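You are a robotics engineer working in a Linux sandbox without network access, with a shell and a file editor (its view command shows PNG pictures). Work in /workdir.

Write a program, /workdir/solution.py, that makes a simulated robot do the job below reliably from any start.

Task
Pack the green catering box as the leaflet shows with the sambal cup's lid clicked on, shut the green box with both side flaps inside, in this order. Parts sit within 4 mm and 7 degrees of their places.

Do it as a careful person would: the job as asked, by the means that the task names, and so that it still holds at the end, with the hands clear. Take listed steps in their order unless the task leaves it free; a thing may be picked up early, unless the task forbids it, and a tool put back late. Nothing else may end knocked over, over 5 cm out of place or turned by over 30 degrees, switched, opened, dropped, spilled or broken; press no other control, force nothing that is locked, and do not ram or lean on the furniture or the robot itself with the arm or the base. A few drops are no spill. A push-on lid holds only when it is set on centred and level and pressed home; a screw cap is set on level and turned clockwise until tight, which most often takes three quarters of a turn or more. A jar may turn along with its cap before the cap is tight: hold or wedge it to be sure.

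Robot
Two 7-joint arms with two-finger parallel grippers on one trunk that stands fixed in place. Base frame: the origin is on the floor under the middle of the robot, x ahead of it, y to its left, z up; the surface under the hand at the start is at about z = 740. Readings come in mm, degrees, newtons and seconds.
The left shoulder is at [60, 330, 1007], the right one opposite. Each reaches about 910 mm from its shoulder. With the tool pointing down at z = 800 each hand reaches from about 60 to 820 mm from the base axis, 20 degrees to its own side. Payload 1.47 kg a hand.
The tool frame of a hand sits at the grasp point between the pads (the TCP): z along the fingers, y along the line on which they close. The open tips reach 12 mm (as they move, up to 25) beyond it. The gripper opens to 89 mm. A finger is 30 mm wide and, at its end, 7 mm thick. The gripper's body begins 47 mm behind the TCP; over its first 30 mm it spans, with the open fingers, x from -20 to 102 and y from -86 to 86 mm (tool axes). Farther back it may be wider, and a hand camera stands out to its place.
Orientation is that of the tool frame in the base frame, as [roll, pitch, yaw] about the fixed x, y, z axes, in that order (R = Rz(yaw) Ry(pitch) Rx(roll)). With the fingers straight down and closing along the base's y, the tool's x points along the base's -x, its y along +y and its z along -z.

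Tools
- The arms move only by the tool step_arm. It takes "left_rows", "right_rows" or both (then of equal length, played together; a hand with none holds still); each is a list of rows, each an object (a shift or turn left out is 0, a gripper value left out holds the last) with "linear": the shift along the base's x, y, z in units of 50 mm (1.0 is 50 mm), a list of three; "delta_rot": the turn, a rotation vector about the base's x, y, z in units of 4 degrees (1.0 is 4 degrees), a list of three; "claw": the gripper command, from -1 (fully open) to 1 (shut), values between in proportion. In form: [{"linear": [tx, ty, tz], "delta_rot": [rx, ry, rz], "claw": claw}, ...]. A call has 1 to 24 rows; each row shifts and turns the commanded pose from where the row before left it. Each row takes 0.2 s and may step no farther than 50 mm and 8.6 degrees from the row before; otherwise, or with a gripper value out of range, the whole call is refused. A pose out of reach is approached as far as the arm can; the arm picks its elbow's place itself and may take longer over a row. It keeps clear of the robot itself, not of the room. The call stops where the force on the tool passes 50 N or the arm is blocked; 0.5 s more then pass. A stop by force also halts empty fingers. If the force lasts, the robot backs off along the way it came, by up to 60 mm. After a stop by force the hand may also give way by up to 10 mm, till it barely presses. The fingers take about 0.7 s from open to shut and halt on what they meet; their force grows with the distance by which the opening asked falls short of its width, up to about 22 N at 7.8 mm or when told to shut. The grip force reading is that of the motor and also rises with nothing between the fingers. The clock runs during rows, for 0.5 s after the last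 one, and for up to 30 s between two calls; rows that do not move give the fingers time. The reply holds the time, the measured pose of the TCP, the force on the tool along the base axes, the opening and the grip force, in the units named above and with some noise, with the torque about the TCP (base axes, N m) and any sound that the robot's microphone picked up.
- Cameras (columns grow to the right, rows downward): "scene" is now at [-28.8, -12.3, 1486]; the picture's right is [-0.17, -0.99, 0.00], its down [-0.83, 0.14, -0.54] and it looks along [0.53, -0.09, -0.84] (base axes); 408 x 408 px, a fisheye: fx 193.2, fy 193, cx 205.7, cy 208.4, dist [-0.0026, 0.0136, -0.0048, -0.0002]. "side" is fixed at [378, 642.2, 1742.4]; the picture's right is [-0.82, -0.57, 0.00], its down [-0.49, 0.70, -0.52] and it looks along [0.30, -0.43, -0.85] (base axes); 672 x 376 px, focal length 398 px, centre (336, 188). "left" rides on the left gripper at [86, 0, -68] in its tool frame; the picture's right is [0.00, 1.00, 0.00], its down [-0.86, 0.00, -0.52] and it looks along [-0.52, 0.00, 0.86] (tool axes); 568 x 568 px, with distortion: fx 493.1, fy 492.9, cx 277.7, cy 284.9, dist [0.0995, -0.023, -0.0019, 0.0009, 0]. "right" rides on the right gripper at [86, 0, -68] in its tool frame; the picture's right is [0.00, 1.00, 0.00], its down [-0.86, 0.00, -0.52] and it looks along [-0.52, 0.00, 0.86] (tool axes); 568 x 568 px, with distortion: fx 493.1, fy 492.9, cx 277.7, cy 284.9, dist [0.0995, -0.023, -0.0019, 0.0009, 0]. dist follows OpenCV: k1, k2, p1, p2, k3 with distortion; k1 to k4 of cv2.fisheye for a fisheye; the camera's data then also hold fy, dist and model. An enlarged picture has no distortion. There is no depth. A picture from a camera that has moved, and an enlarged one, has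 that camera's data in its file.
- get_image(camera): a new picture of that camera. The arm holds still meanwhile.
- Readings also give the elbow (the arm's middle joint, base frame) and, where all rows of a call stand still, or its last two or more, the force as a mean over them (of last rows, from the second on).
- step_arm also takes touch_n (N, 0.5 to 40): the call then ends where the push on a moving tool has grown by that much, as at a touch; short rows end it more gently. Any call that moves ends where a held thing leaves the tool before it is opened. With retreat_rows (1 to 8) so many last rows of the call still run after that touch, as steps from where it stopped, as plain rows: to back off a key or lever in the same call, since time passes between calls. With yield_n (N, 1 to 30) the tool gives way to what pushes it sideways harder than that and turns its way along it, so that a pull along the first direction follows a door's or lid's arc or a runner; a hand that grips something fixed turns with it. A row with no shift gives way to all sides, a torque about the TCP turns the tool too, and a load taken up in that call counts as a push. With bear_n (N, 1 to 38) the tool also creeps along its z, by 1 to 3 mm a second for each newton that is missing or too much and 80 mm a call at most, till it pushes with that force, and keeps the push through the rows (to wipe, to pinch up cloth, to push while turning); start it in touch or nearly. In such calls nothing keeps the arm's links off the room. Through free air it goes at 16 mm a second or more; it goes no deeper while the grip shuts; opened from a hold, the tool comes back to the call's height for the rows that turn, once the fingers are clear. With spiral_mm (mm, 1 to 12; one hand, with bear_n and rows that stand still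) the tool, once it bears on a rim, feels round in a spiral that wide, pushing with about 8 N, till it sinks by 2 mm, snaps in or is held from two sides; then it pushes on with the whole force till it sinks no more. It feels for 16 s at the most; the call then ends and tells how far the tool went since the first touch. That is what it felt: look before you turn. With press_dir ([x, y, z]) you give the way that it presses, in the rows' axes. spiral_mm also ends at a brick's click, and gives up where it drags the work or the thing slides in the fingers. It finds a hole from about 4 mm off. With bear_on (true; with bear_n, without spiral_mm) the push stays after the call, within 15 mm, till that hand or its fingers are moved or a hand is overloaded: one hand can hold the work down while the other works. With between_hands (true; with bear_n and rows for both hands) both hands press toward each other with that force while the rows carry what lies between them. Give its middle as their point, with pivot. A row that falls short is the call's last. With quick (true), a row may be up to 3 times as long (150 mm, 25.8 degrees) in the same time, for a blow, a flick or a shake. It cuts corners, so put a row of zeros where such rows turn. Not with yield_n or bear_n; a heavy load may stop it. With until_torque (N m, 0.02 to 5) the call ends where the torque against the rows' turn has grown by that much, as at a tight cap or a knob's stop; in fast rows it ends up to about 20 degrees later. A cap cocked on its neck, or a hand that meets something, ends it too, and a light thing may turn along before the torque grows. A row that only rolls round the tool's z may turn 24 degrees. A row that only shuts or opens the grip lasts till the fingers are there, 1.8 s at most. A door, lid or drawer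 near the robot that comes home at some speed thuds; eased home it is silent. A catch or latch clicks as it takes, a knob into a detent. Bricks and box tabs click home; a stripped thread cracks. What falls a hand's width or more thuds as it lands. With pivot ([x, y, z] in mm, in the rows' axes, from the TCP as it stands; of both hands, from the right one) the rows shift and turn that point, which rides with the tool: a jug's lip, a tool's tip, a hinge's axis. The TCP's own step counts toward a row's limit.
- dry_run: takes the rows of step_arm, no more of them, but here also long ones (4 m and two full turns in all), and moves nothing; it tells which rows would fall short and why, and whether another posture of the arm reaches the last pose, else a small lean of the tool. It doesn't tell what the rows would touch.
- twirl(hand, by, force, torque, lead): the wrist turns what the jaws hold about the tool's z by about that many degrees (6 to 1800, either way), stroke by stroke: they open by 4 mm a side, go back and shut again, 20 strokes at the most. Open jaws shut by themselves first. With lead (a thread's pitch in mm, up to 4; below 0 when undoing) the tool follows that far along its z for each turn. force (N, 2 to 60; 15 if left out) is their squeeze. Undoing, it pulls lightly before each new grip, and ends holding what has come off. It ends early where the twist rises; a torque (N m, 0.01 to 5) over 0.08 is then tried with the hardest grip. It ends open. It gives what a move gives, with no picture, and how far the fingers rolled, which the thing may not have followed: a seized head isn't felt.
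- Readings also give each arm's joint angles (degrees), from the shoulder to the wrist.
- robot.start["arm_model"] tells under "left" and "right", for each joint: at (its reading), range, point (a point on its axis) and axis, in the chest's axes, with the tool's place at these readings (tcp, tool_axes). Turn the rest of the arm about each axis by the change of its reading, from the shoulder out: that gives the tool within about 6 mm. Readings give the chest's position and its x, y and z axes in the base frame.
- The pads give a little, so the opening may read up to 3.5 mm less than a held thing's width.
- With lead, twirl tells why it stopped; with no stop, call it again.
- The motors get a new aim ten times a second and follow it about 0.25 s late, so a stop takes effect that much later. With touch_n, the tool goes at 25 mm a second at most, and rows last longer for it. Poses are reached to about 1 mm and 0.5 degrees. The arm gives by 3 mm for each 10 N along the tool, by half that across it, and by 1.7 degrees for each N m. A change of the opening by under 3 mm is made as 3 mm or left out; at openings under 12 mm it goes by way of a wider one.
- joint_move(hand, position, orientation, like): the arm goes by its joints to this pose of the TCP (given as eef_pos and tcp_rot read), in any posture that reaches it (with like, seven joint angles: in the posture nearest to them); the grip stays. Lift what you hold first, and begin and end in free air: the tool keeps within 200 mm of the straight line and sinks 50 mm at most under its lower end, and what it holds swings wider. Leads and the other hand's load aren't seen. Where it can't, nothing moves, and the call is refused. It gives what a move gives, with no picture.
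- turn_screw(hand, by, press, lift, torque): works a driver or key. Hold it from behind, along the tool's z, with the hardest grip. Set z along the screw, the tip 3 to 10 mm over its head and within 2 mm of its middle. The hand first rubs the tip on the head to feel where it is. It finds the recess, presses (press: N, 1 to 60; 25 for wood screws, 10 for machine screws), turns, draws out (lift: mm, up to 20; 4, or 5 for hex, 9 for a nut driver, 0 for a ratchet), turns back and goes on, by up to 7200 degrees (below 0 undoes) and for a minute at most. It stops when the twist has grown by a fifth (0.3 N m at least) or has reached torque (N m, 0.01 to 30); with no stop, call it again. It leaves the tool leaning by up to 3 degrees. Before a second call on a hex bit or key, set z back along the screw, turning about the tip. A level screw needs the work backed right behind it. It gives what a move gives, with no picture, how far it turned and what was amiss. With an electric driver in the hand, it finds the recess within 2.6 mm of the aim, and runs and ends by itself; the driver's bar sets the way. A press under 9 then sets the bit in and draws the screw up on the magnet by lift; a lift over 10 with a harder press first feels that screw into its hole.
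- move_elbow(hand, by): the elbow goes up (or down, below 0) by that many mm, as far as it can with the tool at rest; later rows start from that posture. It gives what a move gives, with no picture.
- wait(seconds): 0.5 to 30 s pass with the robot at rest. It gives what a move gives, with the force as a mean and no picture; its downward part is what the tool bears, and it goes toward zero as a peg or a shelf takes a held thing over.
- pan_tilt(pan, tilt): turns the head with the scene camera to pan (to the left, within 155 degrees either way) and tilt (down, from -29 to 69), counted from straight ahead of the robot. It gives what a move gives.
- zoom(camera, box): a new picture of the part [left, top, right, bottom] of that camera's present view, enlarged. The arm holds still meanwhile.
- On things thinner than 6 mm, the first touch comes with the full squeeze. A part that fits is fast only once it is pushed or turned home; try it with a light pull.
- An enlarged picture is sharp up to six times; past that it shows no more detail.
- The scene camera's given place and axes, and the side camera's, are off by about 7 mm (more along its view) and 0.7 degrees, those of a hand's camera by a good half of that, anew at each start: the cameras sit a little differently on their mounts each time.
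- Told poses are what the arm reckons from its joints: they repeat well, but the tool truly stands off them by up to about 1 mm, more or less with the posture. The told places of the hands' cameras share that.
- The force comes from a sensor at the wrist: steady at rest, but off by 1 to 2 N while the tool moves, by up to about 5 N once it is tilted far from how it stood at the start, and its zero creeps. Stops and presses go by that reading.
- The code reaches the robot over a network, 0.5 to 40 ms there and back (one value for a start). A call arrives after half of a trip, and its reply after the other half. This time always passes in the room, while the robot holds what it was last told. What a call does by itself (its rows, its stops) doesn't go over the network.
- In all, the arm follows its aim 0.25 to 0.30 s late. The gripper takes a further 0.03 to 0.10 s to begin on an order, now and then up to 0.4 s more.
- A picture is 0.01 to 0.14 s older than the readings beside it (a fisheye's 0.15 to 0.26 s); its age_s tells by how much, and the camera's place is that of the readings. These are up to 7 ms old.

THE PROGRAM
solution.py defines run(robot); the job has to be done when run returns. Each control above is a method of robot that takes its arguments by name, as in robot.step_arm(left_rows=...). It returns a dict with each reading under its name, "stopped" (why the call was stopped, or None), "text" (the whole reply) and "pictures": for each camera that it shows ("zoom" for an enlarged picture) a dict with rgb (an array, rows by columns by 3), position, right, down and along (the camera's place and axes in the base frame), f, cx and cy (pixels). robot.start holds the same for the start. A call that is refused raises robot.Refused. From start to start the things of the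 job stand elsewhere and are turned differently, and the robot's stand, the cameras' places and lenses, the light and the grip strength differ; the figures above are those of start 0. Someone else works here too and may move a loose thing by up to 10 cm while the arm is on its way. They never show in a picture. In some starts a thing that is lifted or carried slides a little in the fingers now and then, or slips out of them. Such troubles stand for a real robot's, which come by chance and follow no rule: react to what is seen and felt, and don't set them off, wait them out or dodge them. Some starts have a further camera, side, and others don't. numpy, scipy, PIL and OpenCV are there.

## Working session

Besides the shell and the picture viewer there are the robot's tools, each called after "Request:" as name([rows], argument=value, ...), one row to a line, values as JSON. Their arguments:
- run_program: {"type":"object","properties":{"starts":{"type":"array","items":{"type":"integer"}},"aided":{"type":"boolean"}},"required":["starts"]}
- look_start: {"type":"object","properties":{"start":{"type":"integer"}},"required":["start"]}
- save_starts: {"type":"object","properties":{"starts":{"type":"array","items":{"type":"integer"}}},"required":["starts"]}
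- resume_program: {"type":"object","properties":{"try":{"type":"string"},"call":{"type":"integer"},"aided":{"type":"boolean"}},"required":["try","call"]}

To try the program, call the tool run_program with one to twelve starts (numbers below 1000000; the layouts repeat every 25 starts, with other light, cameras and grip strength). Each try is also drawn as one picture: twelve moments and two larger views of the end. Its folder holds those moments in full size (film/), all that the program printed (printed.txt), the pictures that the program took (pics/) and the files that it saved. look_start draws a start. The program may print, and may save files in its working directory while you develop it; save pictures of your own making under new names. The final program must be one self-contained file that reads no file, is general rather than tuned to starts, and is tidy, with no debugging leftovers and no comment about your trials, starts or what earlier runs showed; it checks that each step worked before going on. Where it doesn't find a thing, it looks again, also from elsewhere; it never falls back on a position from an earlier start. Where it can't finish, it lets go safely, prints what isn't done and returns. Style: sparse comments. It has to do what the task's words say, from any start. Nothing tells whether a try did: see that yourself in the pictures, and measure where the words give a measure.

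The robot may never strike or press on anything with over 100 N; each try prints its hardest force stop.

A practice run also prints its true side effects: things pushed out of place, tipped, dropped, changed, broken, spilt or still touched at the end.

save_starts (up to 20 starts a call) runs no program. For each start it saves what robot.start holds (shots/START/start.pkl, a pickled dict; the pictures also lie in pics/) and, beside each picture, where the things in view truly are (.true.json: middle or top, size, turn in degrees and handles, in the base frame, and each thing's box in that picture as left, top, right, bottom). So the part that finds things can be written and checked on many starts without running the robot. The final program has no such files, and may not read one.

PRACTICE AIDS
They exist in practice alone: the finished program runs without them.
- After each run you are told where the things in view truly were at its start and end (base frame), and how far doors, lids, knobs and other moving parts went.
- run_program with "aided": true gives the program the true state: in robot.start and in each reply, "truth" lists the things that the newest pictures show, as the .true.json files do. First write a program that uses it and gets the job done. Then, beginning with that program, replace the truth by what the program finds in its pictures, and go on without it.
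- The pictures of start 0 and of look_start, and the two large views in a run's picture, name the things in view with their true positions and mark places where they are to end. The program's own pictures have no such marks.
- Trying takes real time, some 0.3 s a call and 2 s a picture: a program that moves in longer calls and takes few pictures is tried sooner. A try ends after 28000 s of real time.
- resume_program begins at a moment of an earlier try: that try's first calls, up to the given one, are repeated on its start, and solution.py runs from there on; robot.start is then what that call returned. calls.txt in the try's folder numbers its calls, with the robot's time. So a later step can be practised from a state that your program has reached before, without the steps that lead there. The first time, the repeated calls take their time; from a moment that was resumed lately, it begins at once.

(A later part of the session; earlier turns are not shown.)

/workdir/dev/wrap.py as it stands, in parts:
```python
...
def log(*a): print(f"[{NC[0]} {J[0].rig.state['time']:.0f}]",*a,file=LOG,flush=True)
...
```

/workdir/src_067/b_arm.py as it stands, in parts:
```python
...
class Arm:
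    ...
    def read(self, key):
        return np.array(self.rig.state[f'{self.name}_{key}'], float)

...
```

```bash
cd /workdir; cat dev/lg.sh; echo; grep -n "take tofu" -A14 runs/067_start131/log.txt | cut -c1-170 | head -60; grep -n "take.*step_ 1 \|take.*wait" runs/067_start131/trace.txt | cut -c1-200 | awk -F'w' '{print}' | sed -n 20,50p
```

```text
#!/bin/bash
# lg.sh run start pattern before after : the log round the first match
grep -m${M:-1} -E -B${4:-6} -A${5:-6} "$3" /workdir/runs/$1_start$2/log.txt | sed -E "s/\.0([], ])/\1/g; s/\. / /g; s/\.\]/]/g; s/  +/ /g; s/\[ /[/g; s/^\[([0-9]+) [0-9]+\]/\1/; s/the force on the tool changed.*tool got/TOUCH/; s/; the commanded pose is now the measured one//" | grep -vE "^[0-9]+ (unload|recover|TROUBLE in pack)" | cut -c1-${W:-150}

210:[264 383] take tofu
211-[269 390]   fit tofu [67] 0.95 moved 2.0 err [-2.  -0.9  0.5] -0.5 
212-[269 390]   fit tofu [67] 0.96 moved 0.7 err [-2.  -1.   1.2] -0.5 
213-[272 393]   fit tofu [68] 0.89 moved 1.6 err [-0.5 -0.7  0.5] -0.0 
214-[278 400]   fit tofu [69] 0.78 moved 1.0 err [-0.9 -1.6  0.5] -0.0 
215-[279 401]   grip 25.8 25.9 0.3
216-[281 403] STOP step_arm stopped in row 1 (right hand): the held thing left the tool; the commanded pose is now the measured one l[-6,-18,0,102,12,96,86] r[-6,40,-1,92
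217-[281 403]   grip 23.9 24.1 0.1
218-[283 406] STOP step_arm stopped in row 1 (right hand): the held thing left the tool; the commanded pose is now the measured one l[-6,-18,0,102,12,96,86] r[-6,40,-1,92
219-[283 406]   grip 22.1 22.3 0.1
220-[285 408] STOP step_arm stopped in row 1 (right hand): the held thing left the tool; the commanded pose is now the measured one l[-6,-18,0,102,12,96,86] r[-6,40,-1,92
221-[285 408]   grip 21.0 21.6 1.2
222-[287 410]   grip 19.2 19.4 3.1
223-[288 411]   took right 90/0 cost 15 width 19.4 force 2.7
224-[288 411] bring right
213:283 pack/take step_ 1 1.8s r [ 666.9 -398.3  783.5] [-6, 40, -1, 92, 1, 49, 4] w22.3 g0.1 F[0.3 0.3 0.1]
214:284 pack/take wait 0 1.0s
215:285 pack/take step_ 1 1.5s r [ 666.8 -398.4  783.9] [-6, 40, -1, 92, 1, 49, 4] w21.6 g1.2 F[0.3 0.1 0.3]
216:286 pack/take wait 0 1.0s
217:287 pack/take step_ 1 1.0s r [ 666.9 -398.4  784. ] [-6, 40, -1, 92, 1, 49, 4] w19.4 g3.1 F[0.1 0.3 0.6]
218:288 pack/take wait 0 1.0s
319:402 pack/take step_ 1 1.2s r [ 621.4 -452.9  957.5] [-2, 4, -10, 127, 2, 18, -2] w39.6 g0.1 F[0.3 1.2 0.3]
326:411 pack/take step_ 1 1.0s r [ 659.6 -461.7  787.8] [-12, 40, 0, 91, 0, 49, -10] w20.2 g4.6 F[-0.2  0.8  0.2]
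327:412 pack/take wait 0 1.0s
350:442 pack/take step_ 1 1.1s r [ 635.5 -333.6  954.3] [0, 4, -1, 127, 1, 17, -1] w43.6 g0.0 F[0.3 1.3 1.1]
357:451 pack/take step_ 1 1.2s r [ 674.5 -334.6  783. ] [1, 34, -1, 105, -6, 29, 22] w24.1 g2.8 F[0.1 1.  1.1]
358:452 pack/take wait 0 1.0s
```

```bash
cd /workdir; n=$(grep -n "pack cucumber" runs/067_start138/log.txt | head -1 | cut -d: -f1); sed -n "$n,\$p" runs/067_start138/log.txt | grep -v "  fit " | cut -c1-230 | head -70
```

```text
[450 666] pack cucumber
[450 666] take cucumber
[460 678]   grip 22.5 23.9 3.2
[461 680]   took right 180/12 cost 50 width 23.9 force 2.5
[461 680] bring right
[463 685] STOP step_arm stopped in row 15 (right hand): the held thing left the tool; the commanded pose is now the measured one l[-6,-18,0,103,13,96,85] r[21,6,19,134,12,32,-55]
[466 686]   SLIP cucumber ['pack', 'bring'] from [ 607.8 -198.3  744. ] at [409.5 -14.  812.3] lies [423.0, -61.0, 784.0] 16.0 tilt 64 [765.0, 803.0] box [434.3  33.3]
[466 686] TROUBLE in bring the cucumber slipped out of the fingers
[466 686] TROUBLE in pack the cucumber slipped out of the fingers
[466 686] recover
[467 688] unload left
[467 688] unload right
[467 688] hunt cucumber
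[472 693]   search cucumber 2 0.19 err [  1.   11.2 -27.5] -1.5
[481 710]   LOCATE cucumber [105, 106, 107, 108] 0.77 tilt 3 true 64 err [-0.3  1.6 -1.7] in True
[481 710] inspect
[486 720] pack cucumber
[486 720] set_aside cucumber
[486 720] rescue cucumber
[486 720]   RESCUE cucumber 1s right cost 22 pick 15/-0 place 60/0 tilt 3 at [ 419.7 -180.6  740.3] w 25/44 out [0. 0. 1.]
[486 720] take cucumber
[496 738]   grip 22.5 28.4 14.5
[497 739]   took right 0/3 cost 22 width 28.4 force 13.5
[497 739] bring right
[498 740]   MOVED box [432.0, 38.0, 769.0] -> [431.0, 32.0, 788.0] -73.0 12 pack/rescue/bring
[498 740]   MOVED liner [431.0, 36.0, 754.0] -> [431.0, 27.0, 773.0] -73.0 12 pack/rescue/bring
[498 740]   MOVED rice [434.0, 96.0, 763.0] -> [433.0, 88.0, 771.0] 106.0 12 pack/rescue/bring
[498 740]   MOVED drumstick [473.0, 16.0, 760.0] -> [473.0, 9.0, 786.0] -73.0 12 pack/rescue/bring
[498 740]   MOVED cup [407.0, 29.0, 758.0] -> [408.0, 21.0, 778.0] 115.0 12 pack/rescue/bring
[498 740]   MOVED tofu [420.0, -12.0, 758.0] -> [420.0, -20.0, 787.0] -72.0 12 pack/rescue/bring
[498 740]   MOVED tempeh [427.0, -38.0, 759.0] -> [428.0, -45.0, 794.0] -75.0 12 pack/rescue/bring
[498 740]   MOVED cap [407.0, 29.0, 772.0] -> [407.0, 23.0, 791.0] 114.0 12 pack/rescue/bring
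[499 743]   MOVED box [431.0, 32.0, 788.0] -> [366.0, -107.0, 789.0] -31.0 13 pack/rescue/bring
[499 743]   MOVED liner [431.0, 27.0, 773.0] -> [365.0, -107.0, 773.0] -31.0 13 pack/rescue/bring
[499 743]   MOVED rice [433.0, 88.0, 771.0] -> [324.0, -60.0, 770.0] 149.0 13 pack/rescue/bring
[499 743]   MOVED drumstick [473.0, 9.0, 786.0] -> [407.0, -92.0, 786.0] -30.0 13 pack/rescue/bring
[499 743]   MOVED cup [408.0, 21.0, 778.0] -> [351.0, -128.0, 778.0] 157.0 13 pack/rescue/bring
[499 743]   MOVED tofu [420.0, -20.0, 787.0] -> [388.0, -149.0, 787.0] -30.0 13 pack/rescue/bring
[499 743]   MOVED tempeh [428.0, -45.0, 794.0] -> [410.0, -162.0, 794.0] -33.0 13 pack/rescue/bring
[499 743]   MOVED cap [407.0, 23.0, 791.0] -> [348.0, -126.0, 791.0] 156.0 13 pack/rescue/bring
[501 744]   held 113 err [ 0.8 -1.2 -3.8] 0.7 tilt 74 27.2 11.7 J3 -0.6
[502 746]   MOVED box [366.0, -107.0, 788.0] -> [359.0, -103.0, 769.0] -30.0 0 pack/rescue/bring
[502 746]   MOVED liner [365.0, -107.0, 773.0] -> [355.0, -102.0, 753.0] -31.0 0 pack/rescue/bring
[502 746]   MOVED rice [324.0, -60.0, 770.0] -> [315.0, -56.0, 763.0] 149.0 0 pack/rescue/bring
[502 746]   MOVED drumstick [407.0, -92.0, 785.0] -> [398.0, -87.0, 760.0] -30.0 0 pack/rescue/bring
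[502 746]   MOVED cup [351.0, -127.0, 778.0] -> [342.0, -123.0, 758.0] 157.0 0 pack/rescue/bring
[502 746]   MOVED tofu [388.0, -149.0, 786.0] -> [380.0, -145.0, 758.0] -30.0 0 pack/rescue/bring
[502 746]   MOVED tempeh [410.0, -162.0, 794.0] -> [404.0, -158.0, 759.0] -32.0 0 pack/rescue/bring
[502 746]   MOVED cap [348.0, -126.0, 791.0] -> [342.0, -123.0, 772.0] 156.0 0 pack/rescue/bring
[505 749] put right
[505 749] lower right
[506 750] STOP step_arm stopped in row 2 (right hand): the force on the tool changed by as much as was asked; the commanded pose now lies on the row's line, as far along as the tool got l[-6,-18,0,103,13,96,85] r[23,4,0,145,2,31,-
[506 750] TROUBLE in lower stopped in row 2 (right hand): the force on the tool changed by as much as was asked; the commanded pose now lies on the row's line, as far along as the tool got
[506 750] TROUBLE in put stopped in row 2 (right hand): the force on the tool changed by as much as was asked; the commanded pose now lies on the row's line, as far along as the tool got
[506 750] TROUBLE in rescue stopped in row 2 (right hand): the force on the tool changed by as much as was asked; the commanded pose now lies on the row's line, as far along as the tool got
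[506 750] TROUBLE in pack stopped in row 2 (right hand): the force on the tool changed by as much as was asked; the commanded pose now lies on the row's line, as far along as the tool got
[506 750] recover
[507 752]   MOVED box [361.0, -103.0, 769.0] -> [369.0, -108.0, 797.0] -30.0 18 recover
[507 752]   MOVED liner [357.0, -101.0, 753.0] -> [367.0, -107.0, 780.0] -30.0 18 recover
[507 752]   MOVED rice [316.0, -55.0, 763.0] -> [326.0, -61.0, 772.0] 150.0 18 recover
[507 752]   MOVED drumstick [400.0, -86.0, 760.0] -> [405.0, -89.0, 794.0] -30.0 18 recover
[507 752]   MOVED cup [344.0, -122.0, 758.0] -> [350.0, -126.0, 784.0] 159.0 18 recover
[507 752]   MOVED tofu [382.0, -144.0, 758.0] -> [388.0, -146.0, 797.0] -28.0 18 recover
[507 752]   MOVED tempeh [406.0, -157.0, 757.0] -> [413.0, -160.0, 806.0] -32.0 18 recover
[507 752]   MOVED cap [344.0, -122.0, 772.0] -> [347.0, -123.0, 796.0] 157.0 18 recover
[507 752] unload left
[507 752] unload right
[507 752] bring right
[508 754]   MOVED box [369.0, -108.0, 797.0] -> [429.0, 33.0, 792.0] -72.0 13 recover/unload/bring
[508 754]   MOVED liner [367.0, -107.0, 780.0] -> [427.0, 36.0, 776.0] -72.0 13 recover/unload/bring
```

```bash
cd /workdir; grep -n "SLIP\|TROUBLE in \(bring\|take\|lower\|carry\|set_box\)\|RESCUE\|LOCATE\|took\|grip " runs/067_start133/log.txt | cut -c1-220 | head -50; echo; grep -n "SLIP\|RESCUE\|LOCATE\|took.*cucu" runs/067_start139/log.txt | cut -c1-220 | head -50; ls runs/067_start138/pics | sed -n 100,116p
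```

```text
23:[28 52]   grip 0 0.4 23.3
24:[28 52]   took right 180/0 cost 16 width 0.4 force 23.3
27:[32 54]   SLIP box ['set_box', 'bring'] from [566.7  -6.1 740. ] at [566.3  -6.7 812.4] lies [567.0, 6.0, 769.0] 174.0 tilt 0 [740.0, 797.0] box [566.3  -6.7]
28:[32 54] TROUBLE in bring the box slipped out of the fingers
29:[32 54] TROUBLE in set_box the box slipped out of the fingers
98:[61 117]   grip 0 0.4 23.1
99:[61 117]   took right 180/0 cost 19 width 0.4 force 23.1
138:[98 177]   grip 0 1.9 23.7
139:[98 177]   took left 180/0 cost 22 width 1.9 force 23.7
156:[119 210]   grip 15 15.1 0.1
160:[126 222]   grip 0 1.9 23.9
161:[126 222]   took right 180/0 cost 3 width 1.9 force 23.9
180:[148 253]   grip 36.5 38.4 4.6
181:[149 254]   took left 0/0 cost 54 width 38.4 force 4.9
208:[177 294]   grip 50 52.0 6.2
209:[178 295]   took left 90/12 cost 14 width 52.0 force 5.2
255:[246 398]   grip 36 39.6 18.1
256:[246 398]   took right 180/0 cost 13 width 39.6 force 18.1
281:[266 426]   RESCUE cap 1s right cost 54 pick 62/44 place 90/42 tilt 2 at [720.  -60.2 740.8] w 45/62 out [0. 0. 1.]
286:[278 445]   grip 36.93860315700491 44.4 27.8
287:[278 445]   took right 60/44 cost 54 width 44.4 force 27.8
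299:[309 490]   LOCATE cap [84, 85, 86, 87] 0.96 tilt 0 true 0 err [-0.9  2.1  0. ] in False
305:[320 505]   grip 37 44.9 27.3
306:[320 505]   took right 180/0 cost 29 width 44.9 force 27.3
340:[375 578]   grip 25.8 25.9 1.1
341:[377 580]   grip 23.6 23.6 2.0
342:[378 581]   took right 90/12 cost 35 width 23.6 force 1.7
408:[479 733]   grip 17.5 19.6 4.6
409:[480 734]   took right 90/12 cost 28 width 19.6 force 4.5
440:[510 778]   grip 22.5 24.0 4.3
441:[511 780]   took right 180/12 cost 37 width 24.0 force 3.6
444:[518 790]   SLIP cucumber ['pack', 'bring'] from [ 771.7 -199.4  744. ] at [428.8 -35.9 812.4] lies [412.0, -102.0, 782.0] 90.0 tilt 18 [763.0, 801.0] box [466.  -71.6]
445:[518 790] TROUBLE in bring the cucumber slipped out of the fingers
452:[532 812]   LOCATE cucumber [127, 128, 129, 130] 0.65 tilt 5 true 18 err [-0.7  0.5 -0.2] in True
467:[536 820]   RESCUE cucumber 2s right cost 29 pick 90/-0 place 60/2 tilt 3 at [ 419.7 -240.5  740.2] w 25/44 out [0. 0. 1.]
472:[544 834]   grip 22.5 26.4 8.8
473:[545 835]   took right 0/5 cost 29 width 26.4 force 8.4
510:[573 877]   LOCATE cucumber [140, 141, 142, 143] 0.65 tilt 1 true 8 err [-0.5  1.8  0.8] in False
513:[573 877]   RESCUE cucumber 1s right cost 2 pick 56/-0 place 330/0 tilt 1 at [ 419.8 -239.9  741.1] w 25/44 out [0. 0. 1.]
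519:[587 896]   grip 22.5 27.1 11.5
520:[588 898]   took right 0/1 cost 2 width 27.1 force 11.2
557:[616 938]   LOCATE cucumber [152, 153, 154, 155] 0.64 tilt 5 true 20 err [-0.5  0.9  1.1] in False
560:[616 938]   RESCUE cucumber 1s right cost 3 pick 327/0 place 330/0 tilt 5 at [ 419.1 -239.5  741.5] w 25/44 out [0. 0. 1.]
567:[629 962]   grip 22.5 27.6 10.9
568:[630 963]   took right 180/5 cost 3 width 27.6 force 10.5
602:[657 999]   LOCATE cucumber [164, 165, 166, 167] 0.58 tilt 8 true 23 err [-0.7  0.5  1.2] in False
604:[668 1021]   LOCATE cucumber [169, 170, 171, 172] 0.61 tilt 8 true 23 err [-0.8  0.5  1.3] in False
607:[682 1046]   LOCATE cucumber [175, 176, 177, 178] 0.59 tilt 8 true 23 err [-0.8  0.3  1.2] in False
610:[682 1046]   RESCUE cucumber 1s right cost 6 pick 320/-0 place 330/0 tilt 8 at [ 418.5 -239.1  742.3] w 25/44 out [0. 0. 1.]
615:[691 1062] TROUBLE in take stopped in row 3 (right hand): the force on the tool changed by as much as was asked; the commanded pose now lies on the row's line, as far along as the tool got

154:[118 219]   LOCATE liner [37, 38, 39, 40] 0.97 tilt 0 true 0 err [-0.8  0.1 -0. ] in False
301:[302 470]   RESCUE cap 2s None
343:[346 556]   LOCATE cap [100, 101, 102, 103] 0.99 tilt 0 true 0 err [0.  0.6 0. ] in False
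468:[510 784]   RESCUE cucumber 1s right cost 44 pick 48/44 place 60/42 tilt 2 at [ 719.8 -120.4  740. ] w 54/73 out [0. 0. 1.]
477:[527 803]   SLIP cucumber ['pack', 'rescue', 'bring'] from [ 869.6 -219.3  744. ] at [ 869.4 -219.6  782.1] lies [869.0, -219.0, 756.0] -44.0 tilt 0 [744.0, 769.0] box [433.9  -0.4]
486:[542 827]   LOCATE cucumber [141, 142, 143, 144] 0.96 tilt 0 true 0 err [-0.6  2.5  0.5] in False
500:[547 837]   RESCUE cucumber 1s right cost 40 pick 46/44 place 60/42 tilt 2 at [ 719.8 -120.4  740. ] w 54/73 out [0. 0. 1.]
509:[566 858]   SLIP cucumber ['pack', 'rescue', 'bring'] from [ 868.9 -217.4  744. ] at [ 868.1 -217.3  785. ] lies [869.0, -217.0, 756.0] -46.0 tilt 0 [744.0, 769.0] box [434.   -0.7]
518:[581 884]   LOCATE cucumber [153, 154, 155, 156] 0.96 tilt 0 true 0 err [0.3 2.  0.5] in False
532:[586 894]   RESCUE cucumber 1s right cost 38 pick 44/44 place 60/42 tilt 2 at [ 719.8 -120.4  740. ] w 54/73 out [0. 0. 1.]
541:[605 915]   SLIP cucumber ['pack', 'rescue', 'bring'] from [ 869.1 -215.3  744. ] at [ 868.8 -215.4  785.4] lies [869.0, -214.0, 756.0] -50.0 tilt 0 [744.0, 769.0] box [434.1  -0.5]
550:[620 940]   LOCATE cucumber [165, 166, 167, 168] 0.96 tilt 0 true 0 err [0.1 1.3 0.5] in False
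564:[626 952]   RESCUE cucumber 1s right cost 37 pick 40/44 place 60/42 tilt 2 at [ 719.8 -120.4  740. ] w 54/73 out [0. 0. 1.]
573:[643 971]   SLIP cucumber ['pack', 'rescue', 'bring'] from [ 869.1 -212.8  744. ] at [ 868.9 -213.   785.2] lies [869.0, -213.0, 756.0] -52.0 tilt 0 [744.0, 769.0] box [433.9  -0.8]
582:[658 995]   LOCATE cucumber [177, 178, 179, 180] 0.96 tilt 0 true 0 err [-0.2  1.4  0.5] in False
596:[664 1007]   RESCUE cucumber 1s right cost 37 pick 38/32 place 60/30 tilt 2 at [ 719.8 -120.4  740. ] w 54/73 out [0. 0. 1.]
605:[684 1031]   SLIP cucumber ['pack', 'rescue', 'bring'] from [ 868.5 -210.8  744. ] at [ 719.5 -120.6  811.3] lies [791.0, -179.0, 752.0] -49.0 tilt 0 [740.0, 765.0] box [434.1  -0.8]
614:[699 1056]   LOCATE cucumber [189, 190, 191, 192] 0.99 tilt 0 true 0 err [0.6 0.4 0.5] in False
194_left.png
200_left.json
200_left.png
203_left.json
203_left.png
206_left.json
206_left.png
215_left.json
215_left.png
218_left.json
218_left.png
223_left.json
223_left.png
226_left.json
226_left.png
230_left.json
230_left.png
```

```bash
cd /workdir; cat > /tmp/t.py <<'EOF'
import glob,re
rows=[]
for f in sorted(glob.glob('runs/0[4-6]*/log.txt')):
    L=open(f).read().split('\n'); tr={}
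    try:
        for l in open(f.replace('log.txt','trace.txt')):
            p=l.split(); tr[int(p[0])]=p[4]
    except Exception as e: pass
    cur=None
    for l in L:
        m=re.match(r'\[(\d+) \d+\] +(.*)',l)
        if not m: continue
        c,t=int(m[1]),m[2]
        if t.startswith('take '): cur=[] if t.split()[1]=='tofu' else None; ev=False
        elif cur is not None:
            if t.startswith('STOP') and 'left the tool' in t: ev=True
            elif t.startswith('grip '):
                p=t.split(); cur.append(f"{float(p[1]):.1f}>{p[2]}/{p[3]}{'!' if ev else ''}({tr.get(c,'')[:-1]})"); ev=False
            elif t.startswith('took') or t.startswith('TROUBLE'):
                print(f[5:-8].replace('_start','/'),t.split()[2] if t.startswith('took') else 'X',*cur); cur=None
EOF
python3 /tmp/t.py | tail -95 | cut -c1-150
```

```text
050/42 X
050/9 X
051/38 X
051/42 X
051/9 X
052/11 X
052/3 X
052/38 X
052/42 X
052/7 X
052/9 X
053/38 90/0 25.8>26.1/0.4(1.0) 24.1>23.8/1.4(1.0)
053/41 90/0 25.8>26.0/0.1(1.1)
053/41 90/0 25.8>26.0/0.0(1.1)
053/41 90/0 25.8>26.0/0.0(1.1) 22.9>23.2/0.1!(1.6) 21.5>21.6/1.7(1.0)
053/42 90/12 25.8>25.7/0.3(1.1) 23.7>23.1/1.3(1.0)
053/52 90/0 25.8>25.6/1.2(1.0)
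053/52 90/0 25.8>26.0/0.0(1.0)
053/54 90/0 25.8>25.7/0.5(1.1) 23.7>23.8/1.7(0.9)
053/55 90/0 25.8>26.3/0.2(1.0) 24.3>24.1/1.2(0.8)
053/64 270/26 25.8>25.6/0.4(1.0) 23.6>23.7/0.1!(1.5) 21.7>21.6/2.2(0.9)
055/41 90/0 25.8>26.0/0.1(1.1)
055/52 90/0 25.8>26.0/0.5(1.0) 22.0>22.0/2.0!(1.2)
055/56 90/0 25.8>25.6/0.4(1.4) 23.6>23.6/1.5(0.9)
055/58 270/12 25.8>25.9/0.1(1.1) 23.9>23.6/1.1(1.3)
055/62 90/12 25.8>25.5/0.1(1.0) 23.5>23.3/1.7(1.3)
055/66 90/0 25.8>25.9/0.0(1.2) 23.9>23.7/1.0(1.3)
055/70 270/12 25.8>26.4/0.0(1.0) 24.4>23.8/1.1(1.3)
056/41 90/0 25.8>26.0/0.0(1.1)
056/57 270/12 25.8>25.7/0.1(1.1) 23.7>23.1/1.5(1.3)
056/59 90/0 25.8>25.8/0.0(1.0) 23.8>23.6/1.3(1.4)
056/59 90/0 25.8>25.5/0.1(1.0) 23.5>23.2/1.9(0.9)
056/60 90/0 25.8>25.7/0.6(1.2) 23.7>24.0/0.1!(1.4) 22.0>21.6/1.0(1.2)
056/61 270/12 25.8>25.7/0.1(1.0) 23.7>23.1/1.5(1.2)
056/63 90/0 25.8>25.5/0.1(1.0) 23.5>23.1/1.7(1.0)
056/65 270/26 25.8>26.0/0.1(1.0)
057/41 90/0 25.8>25.5/0.2(1.1) 23.5>23.2/2.0(1.4)
057/43 270/20 25.8>25.6/0.8(1.0) 23.6>23.5/1.8(0.7)
057/67 90/0 25.8>25.7/0.6(1.0) 23.7>23.1/1.8(0.9)
057/69 270/20 25.8>25.8/0.0(1.0) 23.8>23.6/1.9(0.7)
057/72 90/0 25.8>25.6/0.1(1.0) 23.6>23.2/1.5(1.2)
057/73 270/12 25.8>25.6/0.1(1.0) 23.6>23.6/1.3(1.3)
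057/74 90/0 25.8>25.5/1.2(1.0)
062/100 90/0 25.8>25.6/0.1(1.2) 23.6>23.0/1.8(1.0)
062/101 90/0 25.8>26.0/0.2(1.1)
062/102 90/0 25.8>25.5/0.3(1.1) 23.5>23.5/1.6(0.9)
062/103 90/0 25.8>25.5/0.3(1.1) 23.5>23.4/2.1(1.3)
062/104 270/12 25.8>25.6/0.1(0.9) 23.6>23.6/1.3(1.2)
062/105 90/0 25.8>25.9/0.6(1.0) 23.9>23.7/1.6(1.4)
062/106 90/0 25.8>26.0/0.2(1.0)
062/107 270/12 25.8>25.6/0.7(1.0) 23.6>23.6/1.4(0.9)
062/108 270/12 25.8>26.0/0.2(1.0)
062/109 90/0 25.8>25.7/0.4(1.0) 23.7>26.0/0.0!(1.3) 21.1>21.2/2.2(0.9)
062/109 90/0 25.8>26.0/0.1(1.0) 21.6>21.9/1.1(1.5)
063/111 270/12 25.8>25.7/0.0(1.1) 23.7>24.6/0.4!(1.3) 22.6>22.6/0.1!(1.3) 21.0>21.1/2.8(1.0)
063/112 90/12 25.8>25.6/0.2(1.0) 23.6>23.0/1.5(1.0)
063/113 90/0 25.8>26.4/0.4(1.0) 24.4>23.7/1.5(0.9)
063/114 270/26 25.8>26.0/0.1(1.2) 22.4>22.0/2.0!(0.7)
063/115 270/26 25.8>26.0/0.1(1.1)
063/118 270/20 25.8>25.9/0.5(1.0) 23.9>23.7/1.2(0.7)
063/119 90/20 25.8>26.0/0.8(1.0)
063/120 270/12 25.8>26.4/0.1(1.2) 24.4>23.5/1.3(1.3)
065/110 90/0 25.8>25.9/1.3(1.0)
065/110 90/0 25.8>25.9/0.0(1.0) 23.9>23.7/1.2(1.4)
065/117 90/0 25.8>26.0/0.0(1.0)
065/119 270/20 25.8>25.6/0.8(1.0) 23.6>23.5/1.3(1.0)
065/121 90/0 25.8>26.0/0.0(1.4)
065/122 90/0 25.8>25.6/0.8(1.1)
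065/122 90/0 25.8>26.0/0.2(1.1) 22.4>22.8/0.0!(1.3) 21.2>23.7/0.1!(1.5) 18.9>19.6/2.7!(1.4)
065/123 90/0 25.8>26.1/0.3(1.1) 24.1>23.8/1.6(1.0)
065/124 90/0 25.8>26.0/0.1(1.3)
065/125 90/0 25.8>25.9/0.0(1.0) 23.9>23.5/1.6(0.7)
065/126 90/0 25.8>26.0/0.1(1.0)
065/127 90/0 25.8>26.1/0.2(1.2) 24.1>24.2/2.2(0.7)
065/129 90/0 25.8>26.2/0.1(1.0) 24.2>23.7/1.8(1.4)
066/4 X
066/4 180/0 54.6>48.4/6.9(1.2)
066/5 0/38 54.6>55.1/0.5(1.0) 53.1>52.8/1.2(1.0)
066/5 0/52 54.6>54.8/0.1(1.2) 52.8>53.5/0.4!(1.4) 51.5>52.1/1.2(1.5)
066/5 0/38 54.6>54.8/0.5(1.0) 52.8>53.1/1.1(1.6)
066/5 0/52 54.6>54.8/0.0(1.0) 52.8>52.8/0.4!(1.1)
066/5 0/52 54.6>55.1/0.8(1.0) 53.1>52.5/1.2(1.0)
066/5 0/-12 54.6>55.1/0.9(1.0) 53.1>52.8/1.3(1.0)
067/130 90/0 25.8>25.9/0.4(1.1) 23.9>23.8/0.6!(1.2)
067/131 90/0 25.8>25.9/0.3(1.0) 23.9>24.1/0.1!(1.2) 22.1>22.3/0.1!(1.8) 21.0>21.6/1.2!(1.5) 19.2>19.4/3.1(1.0)
067/132 270/12 25.8>25.6/0.1(1.0) 23.6>23.2/1.4(1.0)
067/133 90/12 25.8>25.9/1.1(1.0) 23.6>23.6/2.0(1.0)
067/134 90/0 25.8>25.9/0.0(1.0) 23.9>23.7/2.0(0.7)
067/135 90/0 25.8>26.1/0.1(1.0) 24.1>23.8/1.3(1.1)
067/136 90/12 25.8>25.7/0.8(1.0) 23.7>23.2/2.0(0.9)
067/137 90/12 25.8>26.0/0.1(0.9)
067/138 90/0 25.8>25.9/0.2(1.0) 23.9>23.6/1.3(1.0)
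067/139 270/26 25.8>25.5/0.1(1.0) 23.5>23.2/1.4(1.3)
067/140 270/26 25.8>26.0/0.0(1.1)
067/142 90/0 25.8>26.1/0.0(1.0) 24.1>23.5/1.3(1.2)
```

```bash
cd /workdir; cat dev/x7.py; ls dev/x*.py; for r in 049 050 051 052; do for d in runs/${r}_*; do echo "== $d"; grep -c . $d/log.txt; done; done | paste - - 
```

```text
def claw(w): return float(np.clip(1-2*w/OPEN,-1,1))
def rows(job,arm,rs,**k):
    t=job.rig.state['time']; r=job.rig.call('step_arm',**{f'{arm.name}_rows':rs},**k)
    return f"{r['time']-t:.1f}/{arm.width:.1f}/{arm.read('finger_force'):.1f}"+('!' if r['stopped'] else '')
LONG=[False]
def close_on(job,arm,name,grip):
    out=[]; dice=np.random.default_rng(1)
    for i in range(25):
        if LONG[0]:
            rows(job,arm,[{'claw':claw(59)}]); _time.sleep(dice.uniform(0,0.1))
            out.append(rows(job,arm,[{'claw':claw(50)}]))
        else:
            rows(job,arm,[{'claw':claw(34)}]); a=rows(job,arm,[{'claw':claw(25.8)}]); _time.sleep(dice.uniform(0,0.1))
            out.append(a[:9]+rows(job,arm,[{'claw':claw(23.8)}]))
    print(LONG,*out)
    raise Trouble('done')
Job.close_on=close_on
_grasps=grasps
def grasps(name):
    poses,d=_grasps(name)
    if name=='tofu' and LONG[0]: return np.array([pinch((0,0,14.5),h,lean,52) for h in (0,180) for lean in LEANS]),d
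    return poses,d
def _run(robot):
    job=Job(robot); job.survey()
    LONG[0]=round(TR['tofu']['centre'][0]) not in (747,651,638)
    if LONG[0]: GRIP['tofu']=Grip(52,72,50,58,shift(0,0,10))
    with contextlib.suppress(Trouble): job.set_aside('tofu')
    TR.clear()
dev/x1.py
dev/x10.py
dev/x2.py
dev/x3.py
dev/x4.py
dev/x5.py
dev/x6.py
dev/x7.py
dev/x8.py
dev/x9.py
== runs/049_start11	51
== runs/049_start42	49
== runs/049_start9	50
== runs/050_start11	25
== runs/050_start42	26
== runs/050_start9	26
== runs/051_start38	25
== runs/051_start42	27
== runs/051_start9	25
== runs/052_start11	32
== runs/052_start3	24
== runs/052_start38	24
== runs/052_start42	24
== runs/052_start7	31
== runs/052_start9	24
```

```bash
cd /workdir; for d in runs/049_* runs/050_* runs/051_* runs/052_*; do echo "== $d"; head -c 900 $d/printed.txt | head -4; done
```

```text
== runs/049_start11
44 35.5 0.9/35.3/0.0 0.9/35.3/0.0 0.9/35.3/0.0 0.9/35.3/0.1 0.9/35.3/0.0 0.9/35.3/0.2 0.9/35.3/0.2 0.9/35.3/0.0 0.9/35.3/0.0 0.9/35.3/0.0 0.9/35.3/0.1 0.9/35.3/0.1
34.5 26 0.9/26.4/0.5 0.9/26.4/0.1 0.9/26.4/0.2 0.9/26.4/0.1 0.9/26.4/0.0 0.9/26.4/0.0 0.9/26.4/0.0 1.1/26.4/0.1 0.9/26.4/0.0 0.9/26.4/0.1 0.9/26.4/0.0 0.9/26.4/0.0
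32.5 24 1.4/23.9/0.0! 1.0/24.5/0.4 1.0/24.5/0.8 1.0/23.9/0.7 1.0/24.5/0.8 1.0/24.5/0.1 1.0/24.5/0.0 1.0/23.9/0.6 1.0/24.5/1.0 1.0/24.5/0.5 1.2/24.5/0.0 1.0/23.9/0.9
31.5 23 1.0/23.2/0.7 1.5/23.2/0.0! 1.5/22.9/0.0! 0.9/23.2/0.4 0.9/23.6/0.4 0.9/23.6/0.4 0.9/23.2/0.6 0.9/23.6/1.1 0.9/23.6/0.5 0.9/22.9/0.8 0.9/23.6/0.5 0.9/23.6/0.1 0.9/22.9/0.7 0.9/23.2/0.7 0.9/23.6/0.5
== runs/049_start42
44 35.5 1.2/35.6/0.1 0.9/35.6/0.2 1.0/35.6/0.0 0.9/35.6/0.1 1.0/35.6/0.1 1.0/35.6/0.0 0.9/35.6/0.0 1.0/35.6/0.0 1.0/35.6/0.0 1.0/35.6/0.1 1.0/35.6/0.0 0.9/35.6/0.1
34.5 26 1.0/25.7/0.1 0.9/25.7/0.0 1.0/25.7/0.0 1.0/25.7/0.0 1.0/25.7/0.0 1.0/25.7/0.1 0.9/25.7/0.2 1.0/25.7/0.0 1.0/25.7/0.0 1.1/25.7/0.0 1.0/25.7/0.1 0.9/25.7/0.1
32.5 24 1.0/24.1/0.2 1.2/22.8/1.6 1.0/24.1/1.1 1.5/24.1/0.0! 0.9/24.4/0.7 1.0/24.4/0.4 1.0/24.4/0.0 1.0/24.4/0.1 1.0/24.4/0.1 0.9/24.4/0.1 1.0/24.4/0.1 1.0/24.4/0.0
31.5 23 1.5/23.1/0.0! 0.9/23.1/0.1 1.0/23.1/0.0 0.9/23.1/0.1 1.0/23.1/0.0 1.0/23.1/0.0 0.9/23.1/0.0 1.0/23.1/0.1 0.9/23.1/0.0 1.0/23.1/0.0 1.0/23.1/0.1 0.9/23.1/0.1 1.0/23.1/0.0 1.0/23.1/0.2 1.0/23.1/0.0
== runs/049_start9
44 35.5 1.0/35.2/0.2 0.9/35.2/0.1 1.1/35.2/0.1 1.0/35.2/0.0 1.0/35.2/0.1 0.9/35.2/0.0 1.0/35.2/0.2 1.0/35.2/0.0 1.0/35.2/0.0 0.9/35.2/0.1 1.0/35.2/0.0 1.0/35.2/0.0
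34.5 26 0.9/26.4/0.1 1.0/26.4/0.1 1.0/26.4/0.1 0.9/26.4/0.0 1.2/26.4/0.1 1.0/26.4/0.0 1.0/26.4/0.1 0.9/26.4/0.0 1.0/26.4/0.0 1.0/26.4/0.2 0.9/26.4/0.1 1.0/26.4/0.0
32.5 24 1.2/23.2/1.5 1.5/24.0/0.1! 1.0/24.4/0.3 0.9/24.4/0.2 1.0/24.0/1.5 1.0/24.4/0.5 0.9/24.4/0.7 0.9/24.4/0.0 1.0/24.0/1.3 0.9/24.4/0.7 0.9/24.4/0.4 1.0/24.4/0.1
31.5 23 1.5/22.8/0.6! 1.0/23.2/0.6 0.9/23.6/0.7 1.0/23.6/0.8 1.0/23.2/1.0 1.0/23.6/0.7 0.9/22.8/0.5 1.0/23.2/0.8 1.0/23.6/1.4 0.9/23.2/1.1 0.9/23.6/0.6 1.0/23.6/0.9 1.0/23.2/0.2 1.1/23.6/1.4 1.0/23.6/0.8
== runs/050_start11
2 2.4/22.0/3.8 2.6/22.0/3.3 2.4/22.0/4.0 2.6/22.0/3.6 2.6/22.0/3.6 2.6/22.0/3.7 2.4/22.0/3.6 2.6/22.3/2.5 2.6/22.3/3.0 2.4/21.7/3.1 2.6/22.0/2.5 2.4/21.7/3.6 2.4/22.0/3.4 2.4/22.0/3.3 2.6/21.7/3.5 2.6/22.0/3.1 2.4/21.7/3.3 2.4/21.7/3.5 2.6/22.0/2.5 2.4/21.7/3.5 2.4/22.0/3.0 2.6/21.7/3.4 3.4/21.1/0.1! 2.9/21.7/0.5 2.4/22.0/0.0 2.9/21.1/0.8 2.3/21.7/0.2 2.9/21.7/0.8 2.4/22.3/0.0 2.9/20.8/1.4 2.3/21.1/0.8 2.3/21.7/0.3 2.9/20.5/1.5 2.9/21.7/0.8 2.9/21.1/1.1 2.3/21.7/0.5 2.3/21.7/1.0 2.3/20.8/0.5 2.3/21.1/1.1 2.9/21.7/0.5 2.9/21.1/1.2 2.3/21.7/0.8 2.8/20.8/1.2 2.4/21.1/1.0 2.3/21.7/1.3
t=209 cpu=16 line[-135.3  196.3   -1.5]-89 drum[ 96.9 217.4  -0.5]-57 rice[137.5 332.4  -0.5]-65 cup[ -45.  -211.9   -4.5] cap[211.9  60.4 -27.5] tofu[ 246.1 -194.    66. ]-72 temp[ 236.3 -254.6   -0.5]-65 cucu[ 319.1 -119.8   -1. ]11
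== runs/050_start42
1 1.9/22.1/1.3! 1.2/20.8/2.1 1.4/21.4/0.7! 1.0/22.1/1.4 1.0/22.4/1.0 1.0/21.4/1.6 1.0/22.1/0.9 0.9/21.1/1.0 1.0/21.4/0.9 1.0/22.1/1.2 1.0/21.1/1.0 1.0/21.4/0.9 0.9/22.1/0.7 1.0/21.1/0.7 1.0/21.4/1.0 1.0/22.4/1.0 1.0/21.4/0.9 0.9/22.1/1.0 1.0/22.4/1.2 0.9/21.4/1.0 1.0/22.1/0.7 1.0/22.4/0.7 0.9/21.4/0.8 1.0/22.1/0.6 0.9/22.4/0.8 1.0/21.4/0.3 1.0/22.1/1.1 0.9/22.4/0.7 1.0/21.4/0.7 1.0/22.1/1.0 1.0/22.4/1.4 1.0/21.4/1.1 0.9/22.1/1.3 1.0/22.4/0.4 1.0/21.4/1.3 1.0/22.1/0.7 1.0/22.4/0.8 0.9/21.4/1.4 1.0/22.1/1.2 1.0/22.4/1.2 1.0/22.1/1.2 1.0/22.1/0.3 0.9/21.1/0.5 1.0/22.1/1.0 0.9/22.1/1.1
t=142 cpu=16 line[   6.3 -244.    -1.5]64 drum[-285.1 -276.2   -0.5]94 rice[-205.3 -369.9   -0.5]86 cup[-266.7   30.9   -4.5] cap[-157.1  285.2  -27.5] tofu[-430.9  221.6   67. ]-46 temp[-509.   266.7   -0.5]-39 cucu[-287.9  196.    -1. ]37
== runs/050_start9
0 2.1/20.8/4.6 1.5/20.4/5.7 1.7/22.8/0.1 1.0/20.0/3.0 1.0/20.0/2.4 1.5/20.0/1.1! 1.0/19.6/1.4 1.1/18.8/2.4 0.9/19.6/1.4 1.0/17.6/17.8 1.0/19.2/1.3 1.1/18.8/2.3 1.1/16.0/18.2 0.9/19.2/0.6 1.5/19.2/0.1! 0.9/19.6/1.1 1.0/19.2/1.1 1.4/19.6/0.8 1.0/19.2/1.3 0.9/19.6/0.4 1.0/20.0/1.2 1.0/19.2/1.3 0.9/19.6/0.8 0.9/19.2/0.6 1.0/19.6/0.6 1.0/20.0/0.7 0.9/19.2/1.3 1.0/19.6/0.7 1.0/18.8/0.9 0.9/19.6/0.4 0.9/20.0/0.9 1.0/19.2/0.8 1.0/19.6/1.0 0.9/19.2/0.7 1.2/19.6/1.3 1.0/20.0/0.7 0.9/19.2/1.0 0.9/19.6/0.9 1.0/19.2/1.7 1.0/19.6/0.8 0.9/20.0/1.1 1.0/19.2/0.9 1.2/19.6/1.4 0.9/19.2/0.5 0.9/19.6/0.8
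t=137 cpu=15 line[ 58.8 248.3  -1.5]-178 drum[290.  127.1  -0.5]-106 rice[421.3 243.5  -0.5]66 cup[ 222.7 -102.1   -4.5] cap[-143.4 -172.8  -27.5] tofu[ -27.1 -258.4   66. ]58 temp[ -87.4 -312.8   -0.5]65 cucu[ 102.5 -184.6   -1. ]-39
== runs/051_start38
2.4/18.3/18.6 2.4/21.1/1.3 3.0/20.7/0.1!
t=67 cpu=23
== runs/051_start42
2.4/21.4/4.1 2.5/18.8/18.5 2.4/21.1/1.0 3.0/21.1/0.3!
t=71 cpu=21
== runs/051_start9
2.4/22.0/3.6 2.6/22.0/4.2 2.6/21.6/3.9 2.7/22.0/3.7 2.4/21.6/4.2 2.6/22.0/3.4 2.4/22.0/4.4 2.6/21.6/4.1 2.4/22.0/3.5 3.3/21.6/1.9! 3.0/21.2/1.4 3.2/20.8/1.7 2.4/21.2/0.9
t=102 cpu=22
== runs/052_start11
[True] 1.2/50.8/1.5 1.0/50.5/2.1 1.5/51.1/1.0! 1.0/50.5/1.3 1.0/50.5/1.7 1.2/49.3/2.5 1.7/51.1/0.8! 1.0/50.8/2.1 1.0/50.5/2.0 1.6/50.5/1.5! 1.1/50.5/2.0 1.6/50.8/1.7! 1.2/50.5/1.4 1.5/51.5/2.7! 1.6/52.4/0.7! 1.2/48.7/2.4 1.2/50.5/1.3 1.2/48.7/2.2 1.0/50.5/1.3 1.6/52.7/0.4! 1.1/50.5/2.0 1.2/49.6/1.9 1.2/49.6/1.4 2.3/51.1/0.0! 1.1/50.5/1.6
t=113 cpu=24
== runs/052_start3
[True] 1.0/50.8/1.7 1.1/50.5/1.6 0.9/50.8/1.2 1.0/50.5/1.5 1.5/50.5/1.2 1.5/50.8/1.8 1.7/50.5/2.1 1.7/50.5/1.2 1.0/50.5/2.1 1.1/50.8/5.2 1.0/50.5/1.1 1.6/50.5/0.7 1.0/50.8/1.5 1.0/50.5/1.6 1.0/50.8/1.5 1.0/50.5/1.3 1.0/50.0/1.1 1.0/50.8/1.8 0.9/50.5/1.8 1.1/50.8/3.6 1.1/50.5/0.9 1.2/50.5/8.6 1.0/50.5/1.3 2.0/50.5/1.6 1.0/50.8/1.3
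t=113 cpu=24
== runs/052_start38
[False] 1.0/26.1/1.3/23.8/1.9 1.0/25.7/1.0/23.0/1.5 1.0/26.1/1.3/23.8/1.5 1.0/25.7/1.0/23.8/1.4 1.0/25.7/1.0/23.0/2.1 0.9/26.1/0.8/23.8/1.6 0.9/25.7/1.4/23.8/1.4 1.0/25.7/0.9/23.0/1.7 0.9/26.1/0.8/23.8/1.5 0.9/25.7/1.3/23.8/1.2 1.0/25.7/1.0/23.0/1.8 1.0/26.1/1.3/23.8/0.8 1.0/25.7/1.3/23.8/1.9 1.0/25.7/0.8/23.0/1.7 1.0/26.1/1.3/23.8/1.7 1.0/25.7/1.3/23.8/1.6 1.0/25.7/0.9/23.0/1.7 0.9/26.1/1.3/23.8/1.7 0.9/25.7/1.3/23.0/1.4 0.9/25.7/1.0/23.0/1.8 1.0/26.1/1.3/23.8/1.0 0.9/25.7/1.0/23.8/1.9 1.0/25.7/1.0/23.0/2.0 0.9/26.5/1.4/24.2/1.1 1.0/25.7/1.4/23.8/1.5
t=134 cpu=25
== runs/052_start42
[False] 1.0/25.7/1.4/23.8/1.5 0.9/25.7/1.1/23.1/1.7 0.9/26.1/0.8/23.8/1.2 1.0/25.7/1.4/23.1/1.7 1.0/26.4/0.8/24.1/1.1 1.0/25.7/1.3/23.8/1.6 0.9/25.7/1.1/23.1/1.8 0.9/26.1/1.4/23.8/1.4 0.9/25.7/1.1/23.1/1.8 1.0/25.7/1.0/23.1/1.8 0.9/26.1/1.4/23.8/1.4 1.0/25.7/0.8/23.1/1.7 1.0/25.7/1.0/23.1/2.0 1.0/26.1/0.8/23.8/1.5 1.0/25.7/1.3/23.1/2.0 1.0/26.4/0.8/23.8/1.4 1.0/25.7/1.3/23.8/1.3 1.0/25.7/1.0/23.1/2.0 0.9/26.1/0.8/23.8/1.7 1.0/25.7/1.3/23.1/1.1 0.9/25.7/1.1/23.1/1.8 0.9/26.1/1.4/23.8/1.2 1.0/25.7/1.4/23.1/1.7 1.0/25.7/1.1/23.1/2.0 0.9/26.1/0.9/23.8/1.0
t=132 cpu=24
== runs/052_start7
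[True] 1.0/50.4/2.0 1.7/50.4/0.9! 1.6/50.4/1.6! 1.6/50.4/1.6! 0.9/50.8/1.5 1.0/50.4/1.2 1.0/50.8/1.6 1.0/50.0/1.4 1.1/50.4/1.0 1.0/50.0/1.4 1.0/50.4/0.9 1.8/50.4/1.4! 1.9/50.8/1.3! 1.0/50.0/1.7 1.0/50.4/1.1 1.0/50.0/0.9 1.0/50.4/1.0 1.8/50.8/1.0! 1.0/50.0/0.8 1.0/50.4/1.2 1.1/48.0/13.4 1.0/50.0/0.8 1.0/50.4/0.7 1.7/50.0/0.5! 1.1/50.4/1.6
t=114 cpu=25
== runs/052_start9
[False] 1.4/26.0/1.7/24.0/0.1! 1.0/26.0/0.9/23.2/0.3 1.0/25.2/0.8/25.2/0.0 0.9/25.2/0.9/25.2/0.0 1.0/25.2/0.8/25.2/0.1 0.9/25.2/0.9/25.2/0.0 1.0/25.2/0.8/25.2/0.0 1.0/25.2/0.8/25.2/0.1 0.9/25.2/0.8/25.2/0.1 1.0/25.2/0.7/25.2/0.1 1.0/25.2/0.8/25.2/0.0 1.0/25.2/0.8/25.2/0.1 1.0/25.2/0.8/25.2/0.1 1.1/25.2/0.9/25.2/0.0 0.9/25.2/0.8/25.2/0.1 1.0/25.2/0.8/25.2/0.0 1.0/25.2/0.8/25.2/0.1 0.9/26.4/1.4/23.2/0.4 0.9/25.2/0.8/25.2/0.2 0.9/25.2/0.8/25.2/0.1 1.0/25.2/0.8/25.2/0.1 1.0/25.2/0.8/25.2/0.0 1.0/25.2/0.8/25.2/0.1 0.9/25.2/0.9/25.2/0.0 0.9/25.2/0.9/25.2/0.1
t=129 cpu=25
```

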